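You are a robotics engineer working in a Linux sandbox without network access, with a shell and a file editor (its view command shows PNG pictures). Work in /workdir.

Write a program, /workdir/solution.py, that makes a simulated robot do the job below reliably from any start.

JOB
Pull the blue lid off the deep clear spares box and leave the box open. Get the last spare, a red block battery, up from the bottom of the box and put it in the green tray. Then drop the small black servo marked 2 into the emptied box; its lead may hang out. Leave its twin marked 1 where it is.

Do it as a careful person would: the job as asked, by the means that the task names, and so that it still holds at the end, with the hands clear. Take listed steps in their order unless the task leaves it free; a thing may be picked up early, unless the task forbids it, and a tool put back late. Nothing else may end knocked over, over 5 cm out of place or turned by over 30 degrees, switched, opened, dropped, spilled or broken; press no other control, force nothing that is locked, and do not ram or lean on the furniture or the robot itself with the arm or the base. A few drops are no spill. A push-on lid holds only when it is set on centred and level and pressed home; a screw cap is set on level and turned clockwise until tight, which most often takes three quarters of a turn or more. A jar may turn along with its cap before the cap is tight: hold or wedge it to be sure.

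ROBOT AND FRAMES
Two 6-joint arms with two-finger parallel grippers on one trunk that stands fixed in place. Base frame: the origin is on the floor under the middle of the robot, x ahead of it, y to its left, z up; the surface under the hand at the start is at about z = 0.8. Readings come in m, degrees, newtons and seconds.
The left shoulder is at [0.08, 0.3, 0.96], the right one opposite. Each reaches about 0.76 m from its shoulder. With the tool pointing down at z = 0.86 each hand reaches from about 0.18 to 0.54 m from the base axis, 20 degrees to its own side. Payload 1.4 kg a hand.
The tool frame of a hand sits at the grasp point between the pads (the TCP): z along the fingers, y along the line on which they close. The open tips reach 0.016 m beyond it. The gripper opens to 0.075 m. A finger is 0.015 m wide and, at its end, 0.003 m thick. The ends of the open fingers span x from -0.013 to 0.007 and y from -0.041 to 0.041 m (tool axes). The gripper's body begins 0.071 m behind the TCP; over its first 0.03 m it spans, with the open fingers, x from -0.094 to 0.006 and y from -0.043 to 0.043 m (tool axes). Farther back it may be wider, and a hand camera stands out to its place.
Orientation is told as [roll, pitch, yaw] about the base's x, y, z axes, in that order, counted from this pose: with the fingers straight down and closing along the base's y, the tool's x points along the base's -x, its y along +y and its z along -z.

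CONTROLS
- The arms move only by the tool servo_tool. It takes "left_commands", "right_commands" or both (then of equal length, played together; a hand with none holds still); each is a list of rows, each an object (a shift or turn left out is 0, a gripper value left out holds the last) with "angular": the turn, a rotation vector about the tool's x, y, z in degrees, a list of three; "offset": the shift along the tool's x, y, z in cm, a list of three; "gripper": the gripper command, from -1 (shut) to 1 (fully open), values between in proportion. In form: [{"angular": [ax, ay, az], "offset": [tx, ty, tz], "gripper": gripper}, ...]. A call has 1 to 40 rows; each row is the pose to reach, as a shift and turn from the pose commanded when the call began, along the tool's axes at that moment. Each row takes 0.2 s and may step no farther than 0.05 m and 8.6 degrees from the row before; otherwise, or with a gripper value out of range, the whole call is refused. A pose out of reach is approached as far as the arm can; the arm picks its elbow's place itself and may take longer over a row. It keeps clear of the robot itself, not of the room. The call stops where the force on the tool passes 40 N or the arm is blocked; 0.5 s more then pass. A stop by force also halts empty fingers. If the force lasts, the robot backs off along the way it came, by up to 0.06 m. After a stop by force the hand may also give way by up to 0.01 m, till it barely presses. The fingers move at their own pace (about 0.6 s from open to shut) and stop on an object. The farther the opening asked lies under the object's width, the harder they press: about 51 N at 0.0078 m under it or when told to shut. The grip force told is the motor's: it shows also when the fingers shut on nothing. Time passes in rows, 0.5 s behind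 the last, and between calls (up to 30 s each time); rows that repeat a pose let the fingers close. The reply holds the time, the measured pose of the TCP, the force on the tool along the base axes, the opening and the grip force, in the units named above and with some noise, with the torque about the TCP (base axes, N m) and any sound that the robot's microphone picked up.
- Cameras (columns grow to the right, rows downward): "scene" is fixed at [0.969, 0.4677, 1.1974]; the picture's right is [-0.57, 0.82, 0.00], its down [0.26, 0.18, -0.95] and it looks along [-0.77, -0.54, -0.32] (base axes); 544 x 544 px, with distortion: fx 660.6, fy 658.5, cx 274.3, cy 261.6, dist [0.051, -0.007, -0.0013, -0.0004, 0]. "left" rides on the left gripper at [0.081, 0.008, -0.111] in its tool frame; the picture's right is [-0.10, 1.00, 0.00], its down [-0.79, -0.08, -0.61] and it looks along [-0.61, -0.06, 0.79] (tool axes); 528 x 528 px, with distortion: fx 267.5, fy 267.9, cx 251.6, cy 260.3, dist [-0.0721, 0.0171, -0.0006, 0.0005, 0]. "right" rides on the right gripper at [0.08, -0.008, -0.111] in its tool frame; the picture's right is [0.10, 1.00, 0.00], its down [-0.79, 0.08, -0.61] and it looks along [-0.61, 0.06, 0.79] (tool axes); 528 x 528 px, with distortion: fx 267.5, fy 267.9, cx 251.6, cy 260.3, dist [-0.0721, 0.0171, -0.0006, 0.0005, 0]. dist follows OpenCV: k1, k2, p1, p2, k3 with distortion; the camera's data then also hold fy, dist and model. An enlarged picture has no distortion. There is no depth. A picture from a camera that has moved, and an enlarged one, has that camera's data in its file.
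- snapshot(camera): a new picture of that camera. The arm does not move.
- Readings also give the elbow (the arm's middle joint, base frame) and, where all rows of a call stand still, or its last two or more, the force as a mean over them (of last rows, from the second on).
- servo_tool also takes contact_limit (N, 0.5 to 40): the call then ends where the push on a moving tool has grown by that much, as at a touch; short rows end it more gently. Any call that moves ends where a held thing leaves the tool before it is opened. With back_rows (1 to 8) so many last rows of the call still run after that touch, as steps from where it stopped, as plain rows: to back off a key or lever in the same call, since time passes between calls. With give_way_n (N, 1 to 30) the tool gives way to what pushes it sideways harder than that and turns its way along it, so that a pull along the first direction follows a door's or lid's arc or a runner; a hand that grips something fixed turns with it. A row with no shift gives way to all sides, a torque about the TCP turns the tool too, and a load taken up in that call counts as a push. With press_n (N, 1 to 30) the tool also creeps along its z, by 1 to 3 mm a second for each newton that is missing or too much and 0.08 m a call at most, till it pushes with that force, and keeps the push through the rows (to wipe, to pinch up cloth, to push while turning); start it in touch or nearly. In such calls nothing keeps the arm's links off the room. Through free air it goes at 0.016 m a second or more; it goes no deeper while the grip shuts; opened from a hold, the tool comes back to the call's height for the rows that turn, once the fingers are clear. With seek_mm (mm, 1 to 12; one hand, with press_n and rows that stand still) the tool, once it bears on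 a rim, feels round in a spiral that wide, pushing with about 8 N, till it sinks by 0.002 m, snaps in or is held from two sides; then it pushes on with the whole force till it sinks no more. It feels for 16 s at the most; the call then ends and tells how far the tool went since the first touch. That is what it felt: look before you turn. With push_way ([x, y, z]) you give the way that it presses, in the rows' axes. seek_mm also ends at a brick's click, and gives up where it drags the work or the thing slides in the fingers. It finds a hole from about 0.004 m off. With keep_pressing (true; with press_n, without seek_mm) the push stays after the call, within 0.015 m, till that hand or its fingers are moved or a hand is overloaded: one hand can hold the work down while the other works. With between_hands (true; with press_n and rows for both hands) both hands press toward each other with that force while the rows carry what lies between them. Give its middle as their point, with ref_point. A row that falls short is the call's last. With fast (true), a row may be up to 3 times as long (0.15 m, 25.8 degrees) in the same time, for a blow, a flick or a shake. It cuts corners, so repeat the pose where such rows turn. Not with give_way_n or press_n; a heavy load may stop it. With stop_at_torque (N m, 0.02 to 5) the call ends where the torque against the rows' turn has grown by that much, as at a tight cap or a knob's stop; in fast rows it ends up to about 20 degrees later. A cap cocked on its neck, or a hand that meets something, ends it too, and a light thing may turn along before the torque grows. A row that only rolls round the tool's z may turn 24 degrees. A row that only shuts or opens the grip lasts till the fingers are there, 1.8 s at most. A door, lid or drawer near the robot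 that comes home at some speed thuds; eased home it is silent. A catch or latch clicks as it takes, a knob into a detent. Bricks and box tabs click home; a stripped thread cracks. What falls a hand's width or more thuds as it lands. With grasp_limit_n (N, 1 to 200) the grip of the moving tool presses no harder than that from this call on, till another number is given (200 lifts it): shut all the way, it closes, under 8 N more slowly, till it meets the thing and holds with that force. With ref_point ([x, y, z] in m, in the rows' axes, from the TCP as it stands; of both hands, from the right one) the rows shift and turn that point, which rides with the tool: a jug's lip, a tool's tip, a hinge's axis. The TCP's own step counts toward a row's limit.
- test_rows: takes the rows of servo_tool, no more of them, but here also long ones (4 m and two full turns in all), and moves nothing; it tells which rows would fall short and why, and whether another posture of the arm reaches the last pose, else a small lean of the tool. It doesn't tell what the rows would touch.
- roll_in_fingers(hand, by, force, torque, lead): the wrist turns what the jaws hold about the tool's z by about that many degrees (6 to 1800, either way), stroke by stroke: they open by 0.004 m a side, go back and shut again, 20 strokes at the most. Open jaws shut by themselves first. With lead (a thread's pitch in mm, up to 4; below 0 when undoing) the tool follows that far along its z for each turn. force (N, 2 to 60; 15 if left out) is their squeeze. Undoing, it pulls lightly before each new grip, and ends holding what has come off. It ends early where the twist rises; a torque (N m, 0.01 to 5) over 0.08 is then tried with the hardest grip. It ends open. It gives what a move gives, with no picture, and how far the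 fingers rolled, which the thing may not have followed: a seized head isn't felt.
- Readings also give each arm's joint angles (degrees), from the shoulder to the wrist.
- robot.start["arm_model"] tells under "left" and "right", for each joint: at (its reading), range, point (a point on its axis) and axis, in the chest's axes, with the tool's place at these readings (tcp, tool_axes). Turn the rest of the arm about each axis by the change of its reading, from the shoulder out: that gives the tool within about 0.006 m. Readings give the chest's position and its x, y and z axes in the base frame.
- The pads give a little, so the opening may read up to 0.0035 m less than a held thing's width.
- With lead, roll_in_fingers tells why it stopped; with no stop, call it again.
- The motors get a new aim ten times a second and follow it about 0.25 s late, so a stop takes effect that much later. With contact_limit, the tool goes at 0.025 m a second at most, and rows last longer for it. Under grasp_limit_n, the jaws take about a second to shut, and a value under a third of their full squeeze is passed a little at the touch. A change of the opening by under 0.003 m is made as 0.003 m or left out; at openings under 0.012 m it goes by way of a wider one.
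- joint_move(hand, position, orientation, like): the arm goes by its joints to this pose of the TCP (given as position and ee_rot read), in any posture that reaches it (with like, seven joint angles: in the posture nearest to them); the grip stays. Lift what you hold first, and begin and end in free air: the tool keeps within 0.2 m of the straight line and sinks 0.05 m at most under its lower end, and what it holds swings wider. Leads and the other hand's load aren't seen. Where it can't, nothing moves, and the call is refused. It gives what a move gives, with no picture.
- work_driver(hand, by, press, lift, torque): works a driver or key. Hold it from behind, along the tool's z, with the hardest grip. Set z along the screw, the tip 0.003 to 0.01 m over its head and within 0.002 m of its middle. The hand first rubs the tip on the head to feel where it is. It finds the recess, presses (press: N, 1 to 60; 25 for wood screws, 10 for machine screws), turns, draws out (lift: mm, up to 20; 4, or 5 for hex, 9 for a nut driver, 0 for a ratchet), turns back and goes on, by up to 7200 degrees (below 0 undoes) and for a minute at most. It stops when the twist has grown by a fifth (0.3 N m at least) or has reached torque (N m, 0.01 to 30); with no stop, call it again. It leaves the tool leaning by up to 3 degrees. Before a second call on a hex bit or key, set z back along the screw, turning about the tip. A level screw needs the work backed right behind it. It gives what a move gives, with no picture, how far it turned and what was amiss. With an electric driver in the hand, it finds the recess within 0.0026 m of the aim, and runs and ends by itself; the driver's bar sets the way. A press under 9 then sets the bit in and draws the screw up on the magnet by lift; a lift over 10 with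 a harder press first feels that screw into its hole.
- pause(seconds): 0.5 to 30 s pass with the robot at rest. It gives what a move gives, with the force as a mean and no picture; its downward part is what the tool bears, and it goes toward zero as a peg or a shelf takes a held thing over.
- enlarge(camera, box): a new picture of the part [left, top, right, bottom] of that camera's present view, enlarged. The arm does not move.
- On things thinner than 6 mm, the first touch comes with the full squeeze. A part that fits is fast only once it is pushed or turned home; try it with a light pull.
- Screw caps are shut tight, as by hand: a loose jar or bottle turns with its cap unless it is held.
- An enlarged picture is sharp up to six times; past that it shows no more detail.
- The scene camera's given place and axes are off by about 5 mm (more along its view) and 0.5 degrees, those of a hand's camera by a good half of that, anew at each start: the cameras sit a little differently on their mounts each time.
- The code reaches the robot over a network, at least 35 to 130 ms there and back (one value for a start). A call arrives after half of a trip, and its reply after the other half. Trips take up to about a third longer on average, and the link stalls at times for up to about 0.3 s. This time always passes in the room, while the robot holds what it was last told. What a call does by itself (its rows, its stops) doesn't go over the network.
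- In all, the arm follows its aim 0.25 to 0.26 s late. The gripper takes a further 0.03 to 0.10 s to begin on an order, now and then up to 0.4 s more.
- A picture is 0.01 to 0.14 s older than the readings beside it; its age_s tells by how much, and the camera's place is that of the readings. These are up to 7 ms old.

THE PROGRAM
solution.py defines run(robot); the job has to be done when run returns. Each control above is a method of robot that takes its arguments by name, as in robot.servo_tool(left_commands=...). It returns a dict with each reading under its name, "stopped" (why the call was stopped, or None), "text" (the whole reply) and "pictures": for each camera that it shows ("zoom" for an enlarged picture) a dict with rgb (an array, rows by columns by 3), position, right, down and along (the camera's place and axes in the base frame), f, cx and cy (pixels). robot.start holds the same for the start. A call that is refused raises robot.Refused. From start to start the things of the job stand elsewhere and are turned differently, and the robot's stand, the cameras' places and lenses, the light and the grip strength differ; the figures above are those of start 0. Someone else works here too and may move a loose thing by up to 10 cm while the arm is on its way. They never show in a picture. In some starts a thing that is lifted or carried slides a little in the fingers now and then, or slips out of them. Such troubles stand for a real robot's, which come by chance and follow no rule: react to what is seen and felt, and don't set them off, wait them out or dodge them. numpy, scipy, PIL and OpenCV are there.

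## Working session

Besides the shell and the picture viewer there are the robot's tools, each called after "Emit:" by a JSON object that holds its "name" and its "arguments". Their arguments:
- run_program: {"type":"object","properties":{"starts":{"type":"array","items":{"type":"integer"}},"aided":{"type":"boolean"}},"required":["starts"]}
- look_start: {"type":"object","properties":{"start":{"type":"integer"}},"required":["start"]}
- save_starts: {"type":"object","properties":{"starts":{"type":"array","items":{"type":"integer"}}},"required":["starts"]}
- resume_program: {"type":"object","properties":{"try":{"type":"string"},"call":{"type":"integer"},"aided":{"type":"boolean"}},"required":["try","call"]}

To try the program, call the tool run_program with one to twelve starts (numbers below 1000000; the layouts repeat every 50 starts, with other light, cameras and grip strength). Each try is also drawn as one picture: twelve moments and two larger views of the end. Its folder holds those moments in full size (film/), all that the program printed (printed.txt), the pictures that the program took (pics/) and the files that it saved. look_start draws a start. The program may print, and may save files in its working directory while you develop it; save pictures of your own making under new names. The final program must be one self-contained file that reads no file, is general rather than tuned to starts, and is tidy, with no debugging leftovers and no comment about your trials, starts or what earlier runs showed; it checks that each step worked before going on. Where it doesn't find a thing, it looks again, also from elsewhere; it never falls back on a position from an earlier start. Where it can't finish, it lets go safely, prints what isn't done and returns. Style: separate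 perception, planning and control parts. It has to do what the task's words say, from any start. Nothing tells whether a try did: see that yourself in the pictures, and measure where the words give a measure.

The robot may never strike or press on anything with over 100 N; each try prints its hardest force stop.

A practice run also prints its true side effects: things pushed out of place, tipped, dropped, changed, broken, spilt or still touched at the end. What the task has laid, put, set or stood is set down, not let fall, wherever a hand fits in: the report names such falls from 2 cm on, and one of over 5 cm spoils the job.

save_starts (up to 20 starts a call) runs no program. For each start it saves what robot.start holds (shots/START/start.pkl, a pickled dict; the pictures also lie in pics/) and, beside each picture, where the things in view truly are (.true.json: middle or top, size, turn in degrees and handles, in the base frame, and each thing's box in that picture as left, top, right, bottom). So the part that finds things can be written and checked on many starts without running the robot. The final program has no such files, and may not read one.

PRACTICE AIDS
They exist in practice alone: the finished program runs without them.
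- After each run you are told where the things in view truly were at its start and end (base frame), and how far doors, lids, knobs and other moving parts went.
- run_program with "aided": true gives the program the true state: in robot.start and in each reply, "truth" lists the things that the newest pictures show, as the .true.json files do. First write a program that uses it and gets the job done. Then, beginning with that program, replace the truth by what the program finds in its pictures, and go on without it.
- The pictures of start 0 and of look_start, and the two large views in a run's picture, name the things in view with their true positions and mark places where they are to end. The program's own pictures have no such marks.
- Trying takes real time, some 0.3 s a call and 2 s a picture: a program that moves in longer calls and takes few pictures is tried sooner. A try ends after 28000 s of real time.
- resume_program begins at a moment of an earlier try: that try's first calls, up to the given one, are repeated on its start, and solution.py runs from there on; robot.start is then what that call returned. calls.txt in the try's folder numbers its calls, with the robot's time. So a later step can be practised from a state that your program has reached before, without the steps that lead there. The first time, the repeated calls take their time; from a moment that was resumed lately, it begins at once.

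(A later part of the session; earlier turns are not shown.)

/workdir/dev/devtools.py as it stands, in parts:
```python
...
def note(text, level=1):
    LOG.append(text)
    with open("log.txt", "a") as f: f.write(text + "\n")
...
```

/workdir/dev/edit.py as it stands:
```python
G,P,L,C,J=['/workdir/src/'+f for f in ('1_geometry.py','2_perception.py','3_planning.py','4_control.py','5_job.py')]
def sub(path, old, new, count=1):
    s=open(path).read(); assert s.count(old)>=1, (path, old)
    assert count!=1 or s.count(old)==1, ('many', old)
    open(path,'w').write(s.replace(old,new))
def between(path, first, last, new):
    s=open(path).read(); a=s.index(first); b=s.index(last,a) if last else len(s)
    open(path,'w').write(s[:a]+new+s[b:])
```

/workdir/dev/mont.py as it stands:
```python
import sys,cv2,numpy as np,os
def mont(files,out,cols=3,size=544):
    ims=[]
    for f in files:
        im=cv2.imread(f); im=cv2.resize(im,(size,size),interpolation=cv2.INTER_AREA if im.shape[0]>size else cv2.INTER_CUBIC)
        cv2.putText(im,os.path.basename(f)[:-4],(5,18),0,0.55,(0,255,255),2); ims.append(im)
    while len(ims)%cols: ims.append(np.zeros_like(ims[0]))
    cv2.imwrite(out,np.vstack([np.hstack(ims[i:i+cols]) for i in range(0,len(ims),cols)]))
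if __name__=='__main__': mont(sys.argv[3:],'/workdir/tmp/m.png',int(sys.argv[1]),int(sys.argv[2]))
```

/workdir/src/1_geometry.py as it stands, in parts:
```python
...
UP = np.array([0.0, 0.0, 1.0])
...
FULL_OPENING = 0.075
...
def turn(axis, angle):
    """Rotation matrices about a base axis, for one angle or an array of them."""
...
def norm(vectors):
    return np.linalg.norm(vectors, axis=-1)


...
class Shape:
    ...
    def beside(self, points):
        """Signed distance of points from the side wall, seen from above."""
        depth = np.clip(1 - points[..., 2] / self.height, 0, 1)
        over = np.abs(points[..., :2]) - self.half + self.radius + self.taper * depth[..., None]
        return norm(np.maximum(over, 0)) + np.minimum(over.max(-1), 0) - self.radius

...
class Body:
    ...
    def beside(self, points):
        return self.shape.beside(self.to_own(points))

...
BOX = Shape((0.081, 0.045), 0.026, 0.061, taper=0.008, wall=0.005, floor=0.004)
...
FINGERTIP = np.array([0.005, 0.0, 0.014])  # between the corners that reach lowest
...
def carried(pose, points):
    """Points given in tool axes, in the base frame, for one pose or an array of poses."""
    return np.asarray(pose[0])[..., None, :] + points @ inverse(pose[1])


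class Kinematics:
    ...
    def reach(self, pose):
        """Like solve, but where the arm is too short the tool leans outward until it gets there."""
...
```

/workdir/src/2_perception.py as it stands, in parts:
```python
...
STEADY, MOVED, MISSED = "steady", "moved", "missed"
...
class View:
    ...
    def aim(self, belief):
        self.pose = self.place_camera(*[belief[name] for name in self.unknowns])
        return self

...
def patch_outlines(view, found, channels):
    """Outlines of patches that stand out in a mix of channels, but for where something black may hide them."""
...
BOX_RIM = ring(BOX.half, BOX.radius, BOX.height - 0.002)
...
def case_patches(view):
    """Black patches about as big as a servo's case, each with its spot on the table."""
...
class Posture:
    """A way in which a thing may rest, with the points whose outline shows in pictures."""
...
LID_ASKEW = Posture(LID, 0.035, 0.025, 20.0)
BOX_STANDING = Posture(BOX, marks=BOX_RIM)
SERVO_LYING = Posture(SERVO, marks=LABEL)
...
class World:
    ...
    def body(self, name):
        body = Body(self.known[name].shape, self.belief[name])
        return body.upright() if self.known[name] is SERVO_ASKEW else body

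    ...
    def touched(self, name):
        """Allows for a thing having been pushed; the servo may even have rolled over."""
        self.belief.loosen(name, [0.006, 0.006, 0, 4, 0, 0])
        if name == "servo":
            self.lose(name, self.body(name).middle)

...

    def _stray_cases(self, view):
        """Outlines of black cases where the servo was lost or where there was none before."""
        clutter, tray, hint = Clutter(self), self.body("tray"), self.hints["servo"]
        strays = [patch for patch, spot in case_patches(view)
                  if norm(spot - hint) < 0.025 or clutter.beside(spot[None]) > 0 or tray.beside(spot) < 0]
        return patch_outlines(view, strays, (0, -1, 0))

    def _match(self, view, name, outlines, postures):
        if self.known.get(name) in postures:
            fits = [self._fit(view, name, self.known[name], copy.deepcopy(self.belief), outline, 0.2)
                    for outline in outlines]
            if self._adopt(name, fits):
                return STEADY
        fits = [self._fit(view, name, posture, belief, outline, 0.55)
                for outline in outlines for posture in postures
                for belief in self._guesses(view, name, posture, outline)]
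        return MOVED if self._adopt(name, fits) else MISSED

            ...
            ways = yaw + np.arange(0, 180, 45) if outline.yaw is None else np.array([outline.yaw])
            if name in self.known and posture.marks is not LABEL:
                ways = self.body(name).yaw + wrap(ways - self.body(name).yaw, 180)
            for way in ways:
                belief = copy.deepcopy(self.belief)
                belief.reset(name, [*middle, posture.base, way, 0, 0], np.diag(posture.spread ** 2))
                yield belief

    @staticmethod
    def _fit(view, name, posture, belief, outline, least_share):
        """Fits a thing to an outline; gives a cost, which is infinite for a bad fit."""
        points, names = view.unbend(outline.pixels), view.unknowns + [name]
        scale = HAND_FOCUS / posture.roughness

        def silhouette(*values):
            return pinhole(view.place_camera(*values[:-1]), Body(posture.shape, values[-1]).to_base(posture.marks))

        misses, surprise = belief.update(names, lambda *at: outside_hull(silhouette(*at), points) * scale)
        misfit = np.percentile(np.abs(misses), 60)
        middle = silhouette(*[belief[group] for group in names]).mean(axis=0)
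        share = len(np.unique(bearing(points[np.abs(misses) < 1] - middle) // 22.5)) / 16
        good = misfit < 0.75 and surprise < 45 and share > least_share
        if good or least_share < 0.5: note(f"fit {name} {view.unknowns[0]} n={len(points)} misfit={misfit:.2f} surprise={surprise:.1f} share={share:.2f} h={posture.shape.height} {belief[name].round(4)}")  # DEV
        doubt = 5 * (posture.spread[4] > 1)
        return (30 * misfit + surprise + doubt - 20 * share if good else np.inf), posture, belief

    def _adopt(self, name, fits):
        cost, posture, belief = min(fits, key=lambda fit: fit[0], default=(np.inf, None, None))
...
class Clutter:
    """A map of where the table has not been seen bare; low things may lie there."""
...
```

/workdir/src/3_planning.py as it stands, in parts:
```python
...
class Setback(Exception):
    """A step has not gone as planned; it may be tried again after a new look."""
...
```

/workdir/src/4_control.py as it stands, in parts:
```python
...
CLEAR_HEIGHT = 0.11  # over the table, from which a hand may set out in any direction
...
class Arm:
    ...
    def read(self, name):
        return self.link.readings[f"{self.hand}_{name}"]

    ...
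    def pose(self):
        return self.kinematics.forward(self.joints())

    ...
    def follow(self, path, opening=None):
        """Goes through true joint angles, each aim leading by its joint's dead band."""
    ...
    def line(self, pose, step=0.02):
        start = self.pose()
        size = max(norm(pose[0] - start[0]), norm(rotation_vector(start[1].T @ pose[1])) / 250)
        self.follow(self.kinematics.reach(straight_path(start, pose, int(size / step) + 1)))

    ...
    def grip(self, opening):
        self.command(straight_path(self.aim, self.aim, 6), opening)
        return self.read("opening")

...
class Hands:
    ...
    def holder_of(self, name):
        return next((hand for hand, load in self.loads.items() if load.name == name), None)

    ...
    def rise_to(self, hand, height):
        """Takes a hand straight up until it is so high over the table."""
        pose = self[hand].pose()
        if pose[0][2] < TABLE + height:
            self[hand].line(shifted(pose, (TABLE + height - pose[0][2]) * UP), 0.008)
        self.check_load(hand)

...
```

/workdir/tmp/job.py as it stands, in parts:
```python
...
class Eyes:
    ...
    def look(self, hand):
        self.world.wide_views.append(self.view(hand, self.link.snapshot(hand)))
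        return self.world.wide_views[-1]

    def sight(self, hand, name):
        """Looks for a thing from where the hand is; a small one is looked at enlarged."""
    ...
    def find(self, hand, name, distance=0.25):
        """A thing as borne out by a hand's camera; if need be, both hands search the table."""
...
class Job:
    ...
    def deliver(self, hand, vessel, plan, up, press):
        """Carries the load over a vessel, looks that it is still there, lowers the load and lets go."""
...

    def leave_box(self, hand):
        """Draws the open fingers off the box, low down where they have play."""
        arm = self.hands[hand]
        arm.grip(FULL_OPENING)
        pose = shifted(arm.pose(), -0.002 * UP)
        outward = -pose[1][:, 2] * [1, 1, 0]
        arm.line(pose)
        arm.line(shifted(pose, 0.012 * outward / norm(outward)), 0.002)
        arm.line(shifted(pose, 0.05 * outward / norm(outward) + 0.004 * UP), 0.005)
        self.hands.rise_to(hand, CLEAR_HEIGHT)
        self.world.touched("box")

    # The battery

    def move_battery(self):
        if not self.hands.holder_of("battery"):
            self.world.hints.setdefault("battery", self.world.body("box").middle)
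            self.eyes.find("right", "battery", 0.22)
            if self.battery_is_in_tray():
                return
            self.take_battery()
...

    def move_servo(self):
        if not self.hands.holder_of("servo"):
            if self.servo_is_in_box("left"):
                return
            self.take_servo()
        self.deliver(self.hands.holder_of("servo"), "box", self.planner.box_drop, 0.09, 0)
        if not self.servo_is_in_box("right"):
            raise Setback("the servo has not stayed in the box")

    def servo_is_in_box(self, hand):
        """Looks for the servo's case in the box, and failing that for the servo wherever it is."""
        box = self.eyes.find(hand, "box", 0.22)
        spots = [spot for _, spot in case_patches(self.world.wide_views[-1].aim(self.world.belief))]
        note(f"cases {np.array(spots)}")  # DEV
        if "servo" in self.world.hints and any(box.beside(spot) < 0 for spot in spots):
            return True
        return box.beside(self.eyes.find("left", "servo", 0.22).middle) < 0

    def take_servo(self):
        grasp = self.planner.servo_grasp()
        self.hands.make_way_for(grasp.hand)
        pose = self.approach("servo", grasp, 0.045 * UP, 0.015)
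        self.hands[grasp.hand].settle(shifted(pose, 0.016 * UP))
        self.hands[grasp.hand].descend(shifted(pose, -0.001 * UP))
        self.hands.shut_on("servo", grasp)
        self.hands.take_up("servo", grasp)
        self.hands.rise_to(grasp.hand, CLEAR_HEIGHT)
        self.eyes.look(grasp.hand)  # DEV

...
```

Emit:
{"name": "resume_program", "arguments": {"try": "028_start16", "call": 59, "aided": true}}

```text
start 16: the program ran to its end; ended at 97 s after 13 calls; force stops 0; side effects: none; picture: runs/030_start16/film.png
truly, at the start (base frame, m): spares box middle [0.43, -0.2, 0.83], turned -90.0 degrees; block battery middle [0.43, -0.23, 0.828], turned -90.0 degrees; passed parts tray top [0.461, 0.08, 0.803], turned 166.0 degrees; number two micro servo middle [0.685, -0.002, 0.806], turned -39.0 degrees; lid middle [0.43, -0.2, 0.859], turned -90.0 degrees; brass standoff middle [0.597, 0.283, 0.802], turned -50.0 degrees; passed parts tray middle [0.461, 0.08, 0.811], turned 166.0 degrees; servo holder middle [0.635, 0.36, 0.808], turned -90.0 degrees; small nylon gear middle [0.63, 0.22, 0.804], turned -90.0 degrees; battery pack middle [0.635, 0.5, 0.829], turned -80.0 degrees; splitter board middle [0.615, -0.225, 0.804], turned -102.0 degrees; battery pack middle [0.608, 0.558, 0.807], turned -104.0 degrees; power bank middle [0.611, 0.037, 0.807], turned -84.0 degrees; big speed controller middle [0.685, 0.079, 0.805], turned -63.0 degrees; sweep button middle [0.766, 0.315, 0.83], slid to -0.0 (shut 0.0, open 0.002); cable tie middle [0.616, -0.085, 0.802], turned 91.0 degrees
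truly, at the end (base frame, m): spares box middle [0.428, -0.196, 0.83], turned -89.0 degrees; block battery middle [0.429, -0.226, 0.828], turned -89.0 degrees; passed parts tray top [0.461, 0.08, 0.803], turned 166.0 degrees; number two micro servo middle [0.685, -0.002, 0.806], turned -39.0 degrees; lid middle [0.422, -0.183, 0.868], turned -92.0 degrees; splitter board middle [0.615, -0.225, 0.804], turned -102.0 degrees; wire offcut middle [0.6, -0.411, 0.801], turned -80.0 degrees; wire offcut middle [0.635, -0.431, 0.801], turned -30.0 degrees; cable tie middle [0.616, -0.085, 0.802], turned 91.0 degrees; passed parts tray middle [0.461, 0.08, 0.811], turned 166.0 degrees; servo lead middle [0.667, -0.063, 0.803]; power bank middle [0.611, 0.037, 0.807], turned -84.0 degrees; soldering iron middle [0.723, -0.53, 0.84], turned -90.0 degrees; radio receiver middle [0.78, -0.215, 0.805], turned -102.0 degrees; motor wire middle [0.671, 0.039, 0.803]; motor wire middle [0.677, 0.041, 0.804]
truly, parts that move: sweep button slides from 0 (shut) to 2 (open) mm: -0 at the start, -0 to -0 on the way, -0 at the end; store button slides from 0 (shut) to 2 (open) mm: -0 at the start, -0 to -0 on the way, -0 at the end
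start [([0.427, -0.193, 0.83], -89.0)] [0.4286, -0.2518, 0.816] [0.1, 0.3, 0.0] 0.075
tilt 30 [([0.428, -0.195, 0.83], -90.0)] [0.429, -0.2536, 0.8164] [-0.8, 0.1, 0.1] 0.075
tilt 24 [([0.428, -0.196, 0.83], -89.0)] [0.4288, -0.2544, 0.816] [2.8, -1.2, -0.8] 0.075
tilt 18 [([0.428, -0.196, 0.83], -89.0)] [0.4299, -0.2557, 0.8176] [2.9, -1.6, -1.2] 0.075
tilt 12 [([0.428, -0.196, 0.83], -89.0)] [0.4297, -0.2575, 0.8182] [4.1, -2.3, -1.5] 0.075
back 1 [([0.428, -0.196, 0.83], -89.0)] [0.4294, -0.264, 0.818] [0.3, -0.1, -0.6] 0.075
back 4 [([0.428, -0.196, 0.83], -89.0)] [0.4305, -0.2946, 0.8232] [-3.2, 1.8, 1.1] 0.075
```

```bash
cd /workdir && awk '/SETBACK the left arm has stopped by sab/{n++} n>=2' runs/028_start5/log.txt | grep -v '^label' | cut -c1-170 | head -40;  n=$(awk '/SETBACK the left arm has stopped by sab/{n++} n>=2' runs/028_start5/log.txt | grep -m1 'picture #' | sed 's/picture #\([0-9]*\).*/\1/'); python3 dev/mont.py 4 400 $(ls runs/028_start5/pics/*.png | sed -n "$((n+3)),$((n+10))p")
```

```text
SETBACK the left arm has stopped by sabotage
338.0 l [ 0.4062 -0.1742  0.9434] F=[2.0, -0.7, -1.9] op=0.0 gf=36.3 q=[51. 56. 36. 54. 83. -9.]  
340.5 l [ 0.3929 -0.1802  0.9364] F=[5.5, -6.6, 1.3] op=0.075 gf=0.1 q=[54. 46. 57. 38. 92.  1.]  
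picture #59 ['left']
box score 0.60
fit box left n=70 misfit=0.93 surprise=21.5 share=0.81 h=0.061 [ 0.4279 -0.2028  0.8002 87.8009  0.0524 -0.0132]
fit box left n=70 misfit=0.61 surprise=2.4 share=0.81 h=0.061 [ 0.4303 -0.1955  0.8    87.2109  0.0244 -0.0428]
343.5 l [ 0.4015 -0.147   0.9637] F=[-4.6, 4.1, -2.9] op=0.075 gf=0.1 q=[ 49.  48.  44.  55.  78. -19.]  
picture #60 ['left']
box score 0.80
fit box left n=84 misfit=0.39 surprise=3.3 share=0.81 h=0.061 [ 0.4313 -0.1933  0.8    87.4183  0.0522 -0.0423]
cases [[ 0.7415 -0.2172  0.81  ]
 [ 0.7422 -0.3882  0.81  ]]
346.5 l [ 0.3803 -0.1658  0.9346] F=[2.6, -2.8, 1.0] op=0.075 gf=0.1 q=[54. 46. 56. 43. 92.  2.]  
picture #61 ['left']
picture #62 ['zoom']
350.2 l [ 0.3934 -0.1313  0.9543] F=[2.4, -3.8, -0.4] op=0.075 gf=0.0 q=[ 47.  44.  53.  52.  71. -30.]  
picture #63 ['left']
picture #64 ['zoom']
fit servo left n=115 misfit=0.60 surprise=0.1 share=0.94 h=0.0225 [ 0.4097 -0.2057  0.8006 85.4057  0.     -0.0083]
fit servo left n=115 misfit=0.60 surprise=1.1 share=0.94 h=0.0225 [ 0.4097 -0.2056  0.8006 85.711   0.0001 -0.0082]
fit servo left n=115 misfit=0.58 surprise=5.7 share=0.94 h=0.0225 [  0.4103  -0.2093   0.8002 263.2206   0.0006   0.0094]
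fit servo left n=115 misfit=0.62 surprise=1.6 share=0.94 h=0.0225 [  0.4097  -0.2062   0.8006 264.9168  -0.       0.0086]
fit servo left n=115 misfit=0.63 surprise=0.1 share=0.94 h=0.026 [ 0.4091 -0.202   0.8008 85.9859 -0.0004 -0.0096]
fit servo left n=115 misfit=0.62 surprise=1.1 share=0.94 h=0.026 [ 0.409  -0.2014  0.8008 86.7209 -0.0004 -0.0091]
fit servo left n=115 misfit=0.64 surprise=5.7 share=0.94 h=0.026 [  0.4093  -0.2025   0.8007 265.2252   0.0005   0.0097]
fit servo left n=115 misfit=0.64 surprise=1.7 share=0.94 h=0.026 [  0.4091  -0.2022   0.8007 265.5863   0.0005   0.0096]
354.7 l [ 0.3426 -0.1571  0.9907] F=[-3.5, 6.6, -2.6] op=0.075 gf=0.0 q=[58. 48. 37. 66. 98. 12.]  
picture #65 ['left']
picture #66 ['zoom']
picture #67 ['zoom']
359.4 l [0.5511 0.1033 0.9914] F=[5.8, -2.2, 1.3] op=0.075 gf=0.0 q=[20. 44. 43. 63. 91.  2.]  
picture #68 ['left']
picture #69 ['zoom']
fit servo left n=112 misfit=139.17 surprise=2.4 share=0.00 h=0.0225 [ 0.4108 -0.2034  0.8009 88.4138 -0.0018 -0.0118]
fit servo left n=64 misfit=147.13 surprise=1.7 share=0.00 h=0.0225 [ 0.4117 -0.2056  0.8005 85.9576 -0.0002 -0.0089]
fit servo left n=46 misfit=129.23 surprise=3.7 share=0.00 h=0.0225 [ 0.4128 -0.2094  0.8    82.2424  0.0003 -0.0098]
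fit servo left n=112 misfit=0.34 surprise=0.8 share=1.00 h=0.012 [ 0.7245 -0.0093  0.8016 36.4839  0.0004 -0.0017]
fit servo left n=112 misfit=0.35 surprise=0.4 share=1.00 h=0.012 [ 0.7257 -0.0105  0.8014 88.2935 -0.     -0.0012]
fit servo left n=112 misfit=0.30 surprise=0.9 share=1.00 h=0.012 [  0.7248  -0.0099   0.8015 118.932    0.0007  -0.0001]
```

View /workdir/tmp/m.png

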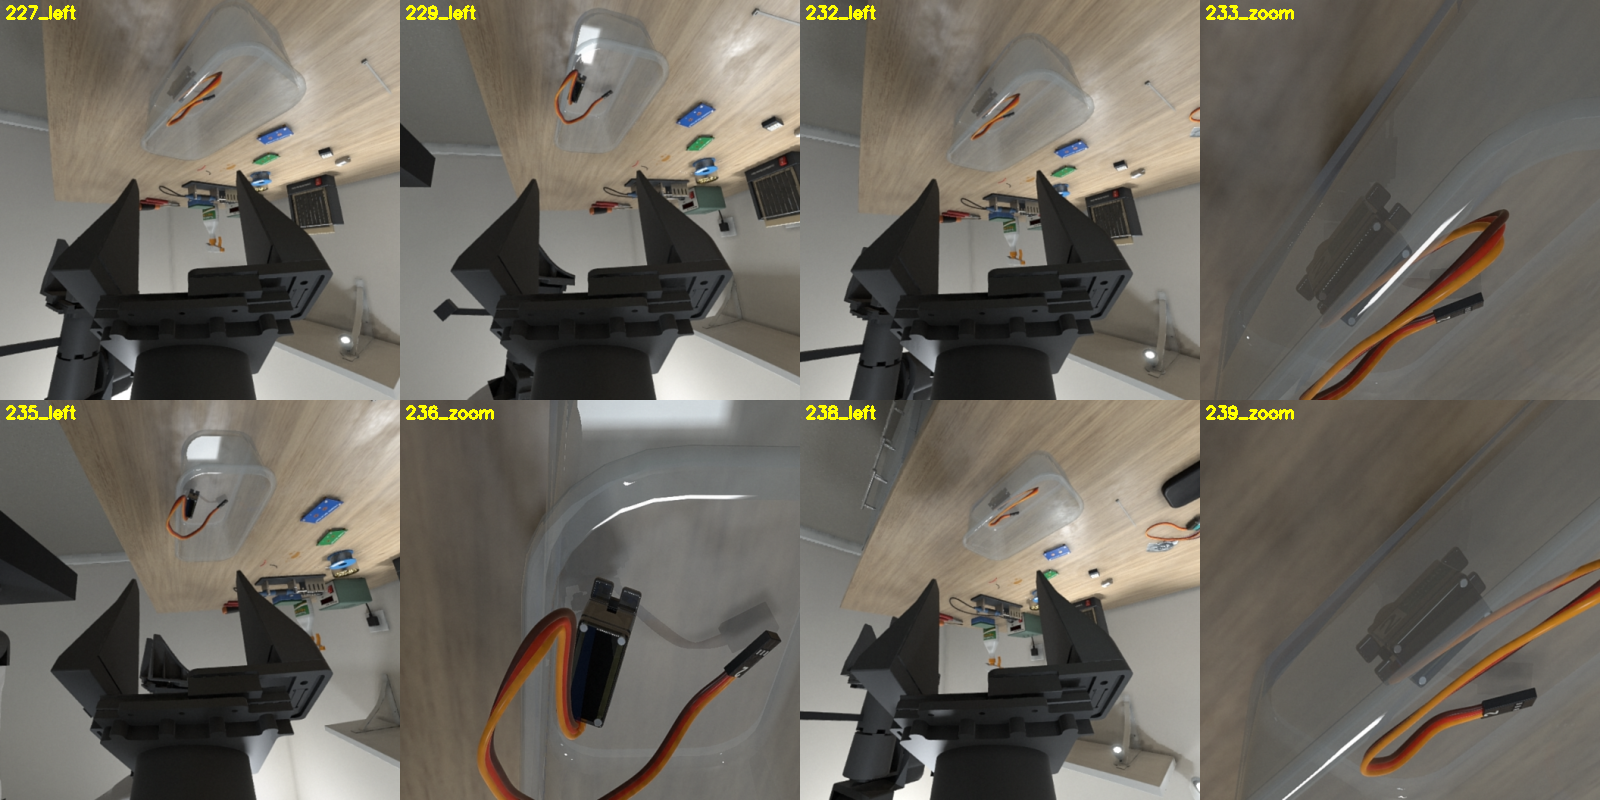

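```bash
cd /workdir && python3 - <<'E'
exec(open('dev/edit.py').read())
between(P,'    def _stray_cases','    def _match','''    def _stray_cases(self, view):
        """Outlines of black cases near the spot where the servo was lost, where there was none before."""
        clutter, vessels, strays = Clutter(self), [self.body("tray"), self.body("box")], []
        for patch, spot in case_patches(view):
            away = norm(spot - self.hints["servo"])
            free = clutter.beside(spot[None]) > 0.008 or any(vessel.beside(spot) < 0 for vessel in vessels)
            if away < (0.12 if free else 0.025):
                strays.append(patch)
        return patch_outlines(view, strays, (0, -1, 0))

''')
sub(P,'BOX_STANDING = Posture(BOX, marks=BOX_RIM)','BOX_STANDING = Posture(BOX, marks=BOX_RIM, roughness=1.5)')
between(J,'    def move_servo','    def take_servo','''    def move_servo(self):
        if not self.hands.holder_of("servo"):
            if "servo" in self.world.hints and self.servo_is_in_box():
                return
            self.take_servo()
        self.deliver(self.hands.holder_of("servo"), "box", self.planner.box_drop, 0.09, 0)
        if not self.servo_is_in_box():
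            raise Setback("the servo has not stayed in the box")

    def servo_is_in_box(self):
        """Looks straight down into the box for the servo's case, and failing that, for the servo anywhere."""
        self.eyes.aim("right", self.world.body("box").middle, 0.22, slant=0)
        view = self.eyes.look("right")
        if self.world.sight(view, "box") == MISSED:
            self.eyes.find("right", "box")
        spots = [spot for _, spot in case_patches(view.aim(self.world.belief))]
        note(f"cases {np.array(spots)}")  # DEV
        box = self.world.body("box")
        return any(box.beside(spot) < 0 for spot in spots) or box.beside(self.eyes.find("left", "servo").middle) < 0

''')
sub(J,'''    def take_servo(self):
''','''    def take_servo(self):
        self.eyes.find("left", "box")
        self.eyes.find("left", "servo", 0.22)
''')
between(J,'    def leave_box','    # The battery','''    def leave_box(self, hand):
        """Draws the open fingers off the box, and feels whether it has stuck between them."""
        arm = self.hands[hand]
        hold = arm.pose()
        for last_try in (False, False, True):
            arm.grip(FULL_OPENING)
            arm.follow(arm.kinematics.reach(self.planner.release(hold)))
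            if arm.grip(0.064) < 0.068 or last_try:
                break
            arm.line(hold, 0.004)
        self.hands.rise_to(hand, CLEAR_HEIGHT)
        self.world.touched("box" if "box" in self.world.known else "lid")

''')
sub(L,'''    @staticmethod
    def pinch(''','''    @staticmethod
    def release(hold):
        """The way out of the hold: swinging upright about their tips, the fingers ease the box out."""
        outward = -hold[1][:, 2] * [1, 1, 0]
        swing, back, up = [np.interp(np.arange(1, 23), (0, 12, 22), values)
                           for values in ((0, 24, 24), (0, 0.008, 0.05), (0, 0, 0.004))]
        tips = carried(hold, FINGERTIP[None]) + back[:, None] * outward / norm(outward) + up[:, None] * UP
        axes = hold[1] @ turn("y", -swing)
        return tips - axes @ FINGERTIP, axes

    @staticmethod
    def pinch(''')
E
awk '/SETBACK the right arm has stopped by sab/{n++} n>=1' runs/028_start5/log.txt | grep -v '^label' | cut -c1-150 | sed -n 1,62p | grep -v picture; echo; grep -n -B14 -A3 'does not show' runs/028_start14/log.txt | cut -c1-150
```

```text
SETBACK the right arm has stopped by sabotage
205.0 r [ 0.4265 -0.1685  0.9276] F=[-3.5, -1.4, 0.1] op=0.0 gf=38.7 q=[ 23.  24.  86.  59.  83. -51.]  
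209.4 r [ 0.4272 -0.1576  0.9247] F=[1.6, 1.5, 0.1] op=0.075 gf=0.1 q=[23. 23. 89. 51. 90.  2.]  
fit battery right n=226 misfit=0.22 surprise=4.1 share=0.94 h=0.0175 [ 0.4395 -0.2372  0.8011 86.1719 -0.0027 -0.0048]
fit battery right n=226 misfit=0.28 surprise=5.1 share=0.94 h=0.0175 [ 0.4393 -0.2369  0.8012 86.679  -0.0016 -0.0039]
fit battery right n=226 misfit=0.69 surprise=2.3 share=0.69 h=0.026 [ 0.4325 -0.2353  0.8045 84.6837  0.012   0.0252]
fit battery right n=226 misfit=0.71 surprise=3.0 share=0.75 h=0.026 [  0.4321  -0.2357   0.8043 264.2596  -0.0126  -0.0234]
213.2 r [ 0.4216 -0.2224  0.9442] F=[4.0, 2.5, 1.8] op=0.075 gf=0.1 q=[ 15.  14.  98.  49. 101.  34.]  
fit battery right n=274 misfit=0.46 surprise=2.6 share=1.00 h=0.0175 [ 0.4409 -0.2382  0.8006 86.2118 -0.0074 -0.0062]
battery costs [1.6775 1.7226 1.7229]
217.3 r [ 0.4442 -0.2307  0.915 ] F=[-3.8, -0.3, -1.7] op=0.075 gf=0.0 q=[12. 22. 92. 48. 90.  3.]  
fit battery right n=270 misfit=0.36 surprise=3.3 share=0.94 h=0.0175 [ 0.4405 -0.2369  0.8003 86.1632 -0.0012 -0.0129]
battery costs [1.7898 1.8251 1.8321]
battery grasp right 0.046
224.2 r [ 0.4417 -0.2392  0.8799] F=[-4.9, -1.2, 3.0] op=0.046 gf=0.0 q=[ 13.  27.  94.  54.  80. -73.]  
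fit battery right n=243 misfit=0.33 surprise=15.5 share=0.81 h=0.0175 [ 0.4385 -0.2353  0.8009 86.2972  0.005  -0.0145]
225.5 r [ 0.4544 -0.2407  0.8726] F=[2.4, -1.6, 6.1] op=0.0461 gf=0.5 q=[ 13.  26.  95.  49.  81. -73.]  
226.8 r [ 0.4547 -0.2408  0.8724] F=[2.7, -1.2, 6.1] op=0.0461 gf=0.3 q=[ 13.  26.  95.  49.  81. -73.]  
228.1 r [ 0.455  -0.241   0.8715] F=[-3.3, -2.9, 5.4] op=0.0461 gf=0.8 q=[ 13.  26.  95.  49.  81. -73.]  
232.5 r [ 0.4663 -0.2404  0.8614] F=[1.2, -1.9, 20.7] op=0.0451 gf=0.0 q=[ 13.  27.  98.  43.  82. -73.]  
233.5 r [ 0.4663 -0.2402  0.8609] F=[-2.7, -1.7, 21.1] op=0.0451 gf=0.0 q=[ 13.  27.  98.  43.  82. -73.]  
234.6 r [ 0.4666 -0.2402  0.8607] F=[-1.0, -2.1, 24.2] op=0.0451 gf=0.1 q=[ 13.  27.  98.  43.  82. -73.]  
236.6 r [ 0.459  -0.2365  0.8355] F=[0.0, -0.9, 12.9] op=0.0 gf=37.4 q=[ 13.  30.  99.  41.  81. -73.]  
238.8 r [ 0.4478 -0.2363  0.8472] F=[-4.3, -0.6, 19.2] op=0.0441 gf=0.0 q=[ 13.  28.  99.  44.  81. -72.]  
SETBACK the fingers have missed the battery
241.4 r [ 0.4488 -0.237   0.9086] F=[-2.3, 0.2, -2.5] op=0.0456 gf=0.0 q=[ 13.  24.  90.  57.  81. -72.]  
247.3 r [ 0.4411 -0.2283  0.9152] F=[1.5, -0.1, -1.0] op=0.0746 gf=0.2 q=[12. 21. 93. 48. 90.  3.]  
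fit battery right n=269 misfit=0.67 surprise=5.7 share=0.75 h=0.0175 [ 0.4356 -0.2314  0.8003 92.8825  0.0036 -0.0195]
battery costs [1.8407 1.8492 1.8953]
250.7 r [ 0.4387 -0.2233  0.9171] F=[3.5, -0.1, 1.0] op=0.0746 gf=0.0 q=[13. 21. 94. 48. 89.  3.]  
fit battery right n=267 misfit=0.44 surprise=9.4 share=0.81 h=0.0175 [ 0.4351 -0.2302  0.8001 92.911   0.0013 -0.0251]
battery costs [1.8322 1.8567 1.8733]
battery grasp right 0.046
258.1 r [ 0.4332 -0.2315  0.8704] F=[0.2, -0.3, 1.4] op=0.0456 gf=0.0 q=[ 14.  27.  96.  54.  79. -79.]  
fit battery right n=247 misfit=0.65 surprise=14.9 share=0.88 h=0.0175 [ 0.4309 -0.2283  0.8004 93.1496  0.0068 -0.0296]
259.4 r [ 0.4325 -0.2308  0.861 ] F=[4.2, -0.4, -0.6] op=0.0456 gf=0.1 q=[ 14.  26.  99.  51.  80. -78.]  
260.4 r [ 0.4314 -0.2297  0.8593] F=[-0.2, -0.1, 1.3] op=0.0455 gf=0.0 q=[ 14.  26.  99.  50.  80. -78.]  
263.9 r [ 0.4379 -0.2276  0.8323] F=[0.3, -0.3, 7.7] op=0.0445 gf=0.1 q=[ 15.  29. 102.  44.  80. -78.]  
265.0 r [ 0.439  -0.2276  0.8311] F=[1.9, 0.0, 12.0] op=0.0445 gf=0.1 q=[ 15.  29. 102.  43.  80. -78.]  
266.0 r [ 0.4393 -0.2273  0.8305] F=[1.3, -0.8, 13.4] op=0.0443 gf=0.0 q=[ 15.  29. 102.  43.  80. -78.]  
268.2 r [ 0.4338 -0.2285  0.8196] F=[-2.2, -1.1, 7.9] op=0.0257 gf=51.0 q=[ 15.  30. 103.  42.  79. -78.]  
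271.4 r [ 0.4333 -0.2302  0.9089] F=[0.3, 0.0, -2.1] op=0.0257 gf=50.0 q=[ 14.  23.  92.  60.  80. -78.]  
275.5 r [0.378  0.0206 0.8696] F=[-5.0, -3.5, -0.2] op=0.0257 gf=50.1 q=[ 48.  42.  70.  56.  84. -31.]  
fit tray right n=212 misfit=0.23 surprise=1.6 share=0.88 h=0.0215 [ 0.3756  0.0204  0.8001 48.3968  0.0064  0.0342]
277.6 r [0.3782 0.019  0.8319] F=[-1.9, 0.3, 1.6] op=0.0257 gf=49.8 q=[ 48.  44.  76.  49.  84. -32.]  
279.4 r [0.3775 0.0192 0.8201] F=[0.8, 2.9, 4.8] op=0.0257 gf=49.8 q=[ 48.  45.  77.  47.  84. -31.]  

253-263.7 l [0.6747 0.0578 0.8614] F=[-3.8, 1.9, 1.3] op=0.0374 gf=0.1 q=[ 17.  62.  51.  18.  72. -11.]  
254-picture #52 ['left']
255-picture #53 ['zoom']
256-label [277. 311.] 0.20 0.36
257-label [425. 357.] 0.85 0.61
258-label [277. 311.] 0.20 0.36
259-label [425. 357.] 0.85 0.61
260-fit twin left n=56 misfit=0.07 surprise=0.0 share=1.00 h=0.012 [  0.7473   0.0426   0.8    -39.975   -0.0035   0.0034]
261-picture #54 ['zoom']
262-label [ 79. 215.] 0.17 0.27
263-label [263. 273.] 0.92 0.69
264-label [ 79. 215.] 0.17 0.27
265-label [263. 273.] 0.92 0.69
266-fit twin left n=56 misfit=0.08 surprise=0.0 share=1.00 h=0.012 [  0.7473   0.0427   0.8    -39.9698  -0.0112   0.0017]
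267:SETBACK the servo does not show under the hand
268-265.9 l [0.6747 0.0572 0.9067] F=[-0.5, 0.6, -2.7] op=0.0374 gf=0.1 q=[ 17.  61.  44.  27.  72. -11.]  
269-269.1 l [ 0.4133 -0.1427  0.9382] F=[6.5, -7.5, 1.3] op=0.0745 gf=0.0 q=[50. 54. 38. 59. 88. -0.]  
270-picture #55 ['left']
```

```bash
cd /workdir && n=$(awk '/SETBACK the right arm has stopped by sab/{n++} n>=1' runs/028_start5/log.txt | grep -m1 'picture #' | sed 's/picture #\([0-9]*\).*/\1/'); python3 dev/mont.py 4 400 $(ls runs/028_start5/pics/*.png | sed -n "$((n+7))p;$((n+9))p;$((n+11))p;$((n+15))p") $(ls runs/028_start14/pics/*.png | sed -n "55,56p") runs/028_start5/film/0[67]*; grep 'fit box' runs/028_start5/log.txt | head -3;  grep -A12 'battery grasp' runs/028_start5/log.txt | head -14 | cut -c1-120
```

```text
fit box right n=96 misfit=0.18 surprise=0.8 share=1.00 h=0.061 [ 0.4216 -0.2022  0.8    89.2569  0.0136 -0.0198]
fit box left n=65 misfit=0.30 surprise=31.9 share=0.56 h=0.061 [ 0.4272 -0.2048  0.8001 88.4481 -0.0067 -0.0066]
fit box left n=63 misfit=1.21 surprise=24.5 share=0.88 h=0.061 [ 0.4276 -0.2019  0.8001 87.847   0.0494 -0.031 ]
battery grasp right 0.0376
187.4 r [ 0.4191 -0.2324  0.8892] F=[0.3, 0.1, 1.5] op=0.038 gf=0.2 q=[ 14.  22.  97.  55.  80. -75.]  
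picture #28 ['right']
picture #29 ['zoom']
fit battery right n=211 misfit=0.17 surprise=3.4 share=1.00 h=0.046 [ 0.4214 -0.2313  0.8008 88.938   0.0156 -0.0936]
188.7 r [ 0.4197 -0.2321  0.874 ] F=[-1.5, -1.0, 0.8] op=0.038 gf=0.0 q=[ 14.  23.  99.  52.  79. -75.]  
189.8 r [ 0.4214 -0.2336  0.8743] F=[-3.9, -1.1, -0.2] op=0.038 gf=0.1 q=[ 14.  24.  99.  52.  80. -74.]  
190.8 r [ 0.4225 -0.2317  0.8759] F=[0.8, -0.7, -0.1] op=0.038 gf=0.0 q=[ 14.  23.  99.  52.  80. -74.]  
194.4 r [ 0.4218 -0.2335  0.8338] F=[0.7, 0.0, 1.6] op=0.038 gf=0.1 q=[ 14.  27. 104.  44.  80. -75.]  
196.5 r [ 0.4219 -0.2335  0.8337] F=[0.0, -0.1, 2.6] op=0.0166 gf=49.9 q=[ 14.  27. 104.  44.  80. -75.]  
199.3 r [ 0.4204 -0.2333  0.9076] F=[0.3, 0.0, -2.0] op=0.0166 gf=49.7 q=[ 14.  22.  93.  60.  80. -75.]  
203.2 r [ 0.4264 -0.1685  0.9276] F=[-4.4, -2.6, -1.7] op=0.0 gf=38.4 q=[ 23.  24.  86.  59.  83. -51.] stopped by sabot
SETBACK the right arm has stopped by sabotage
--
```

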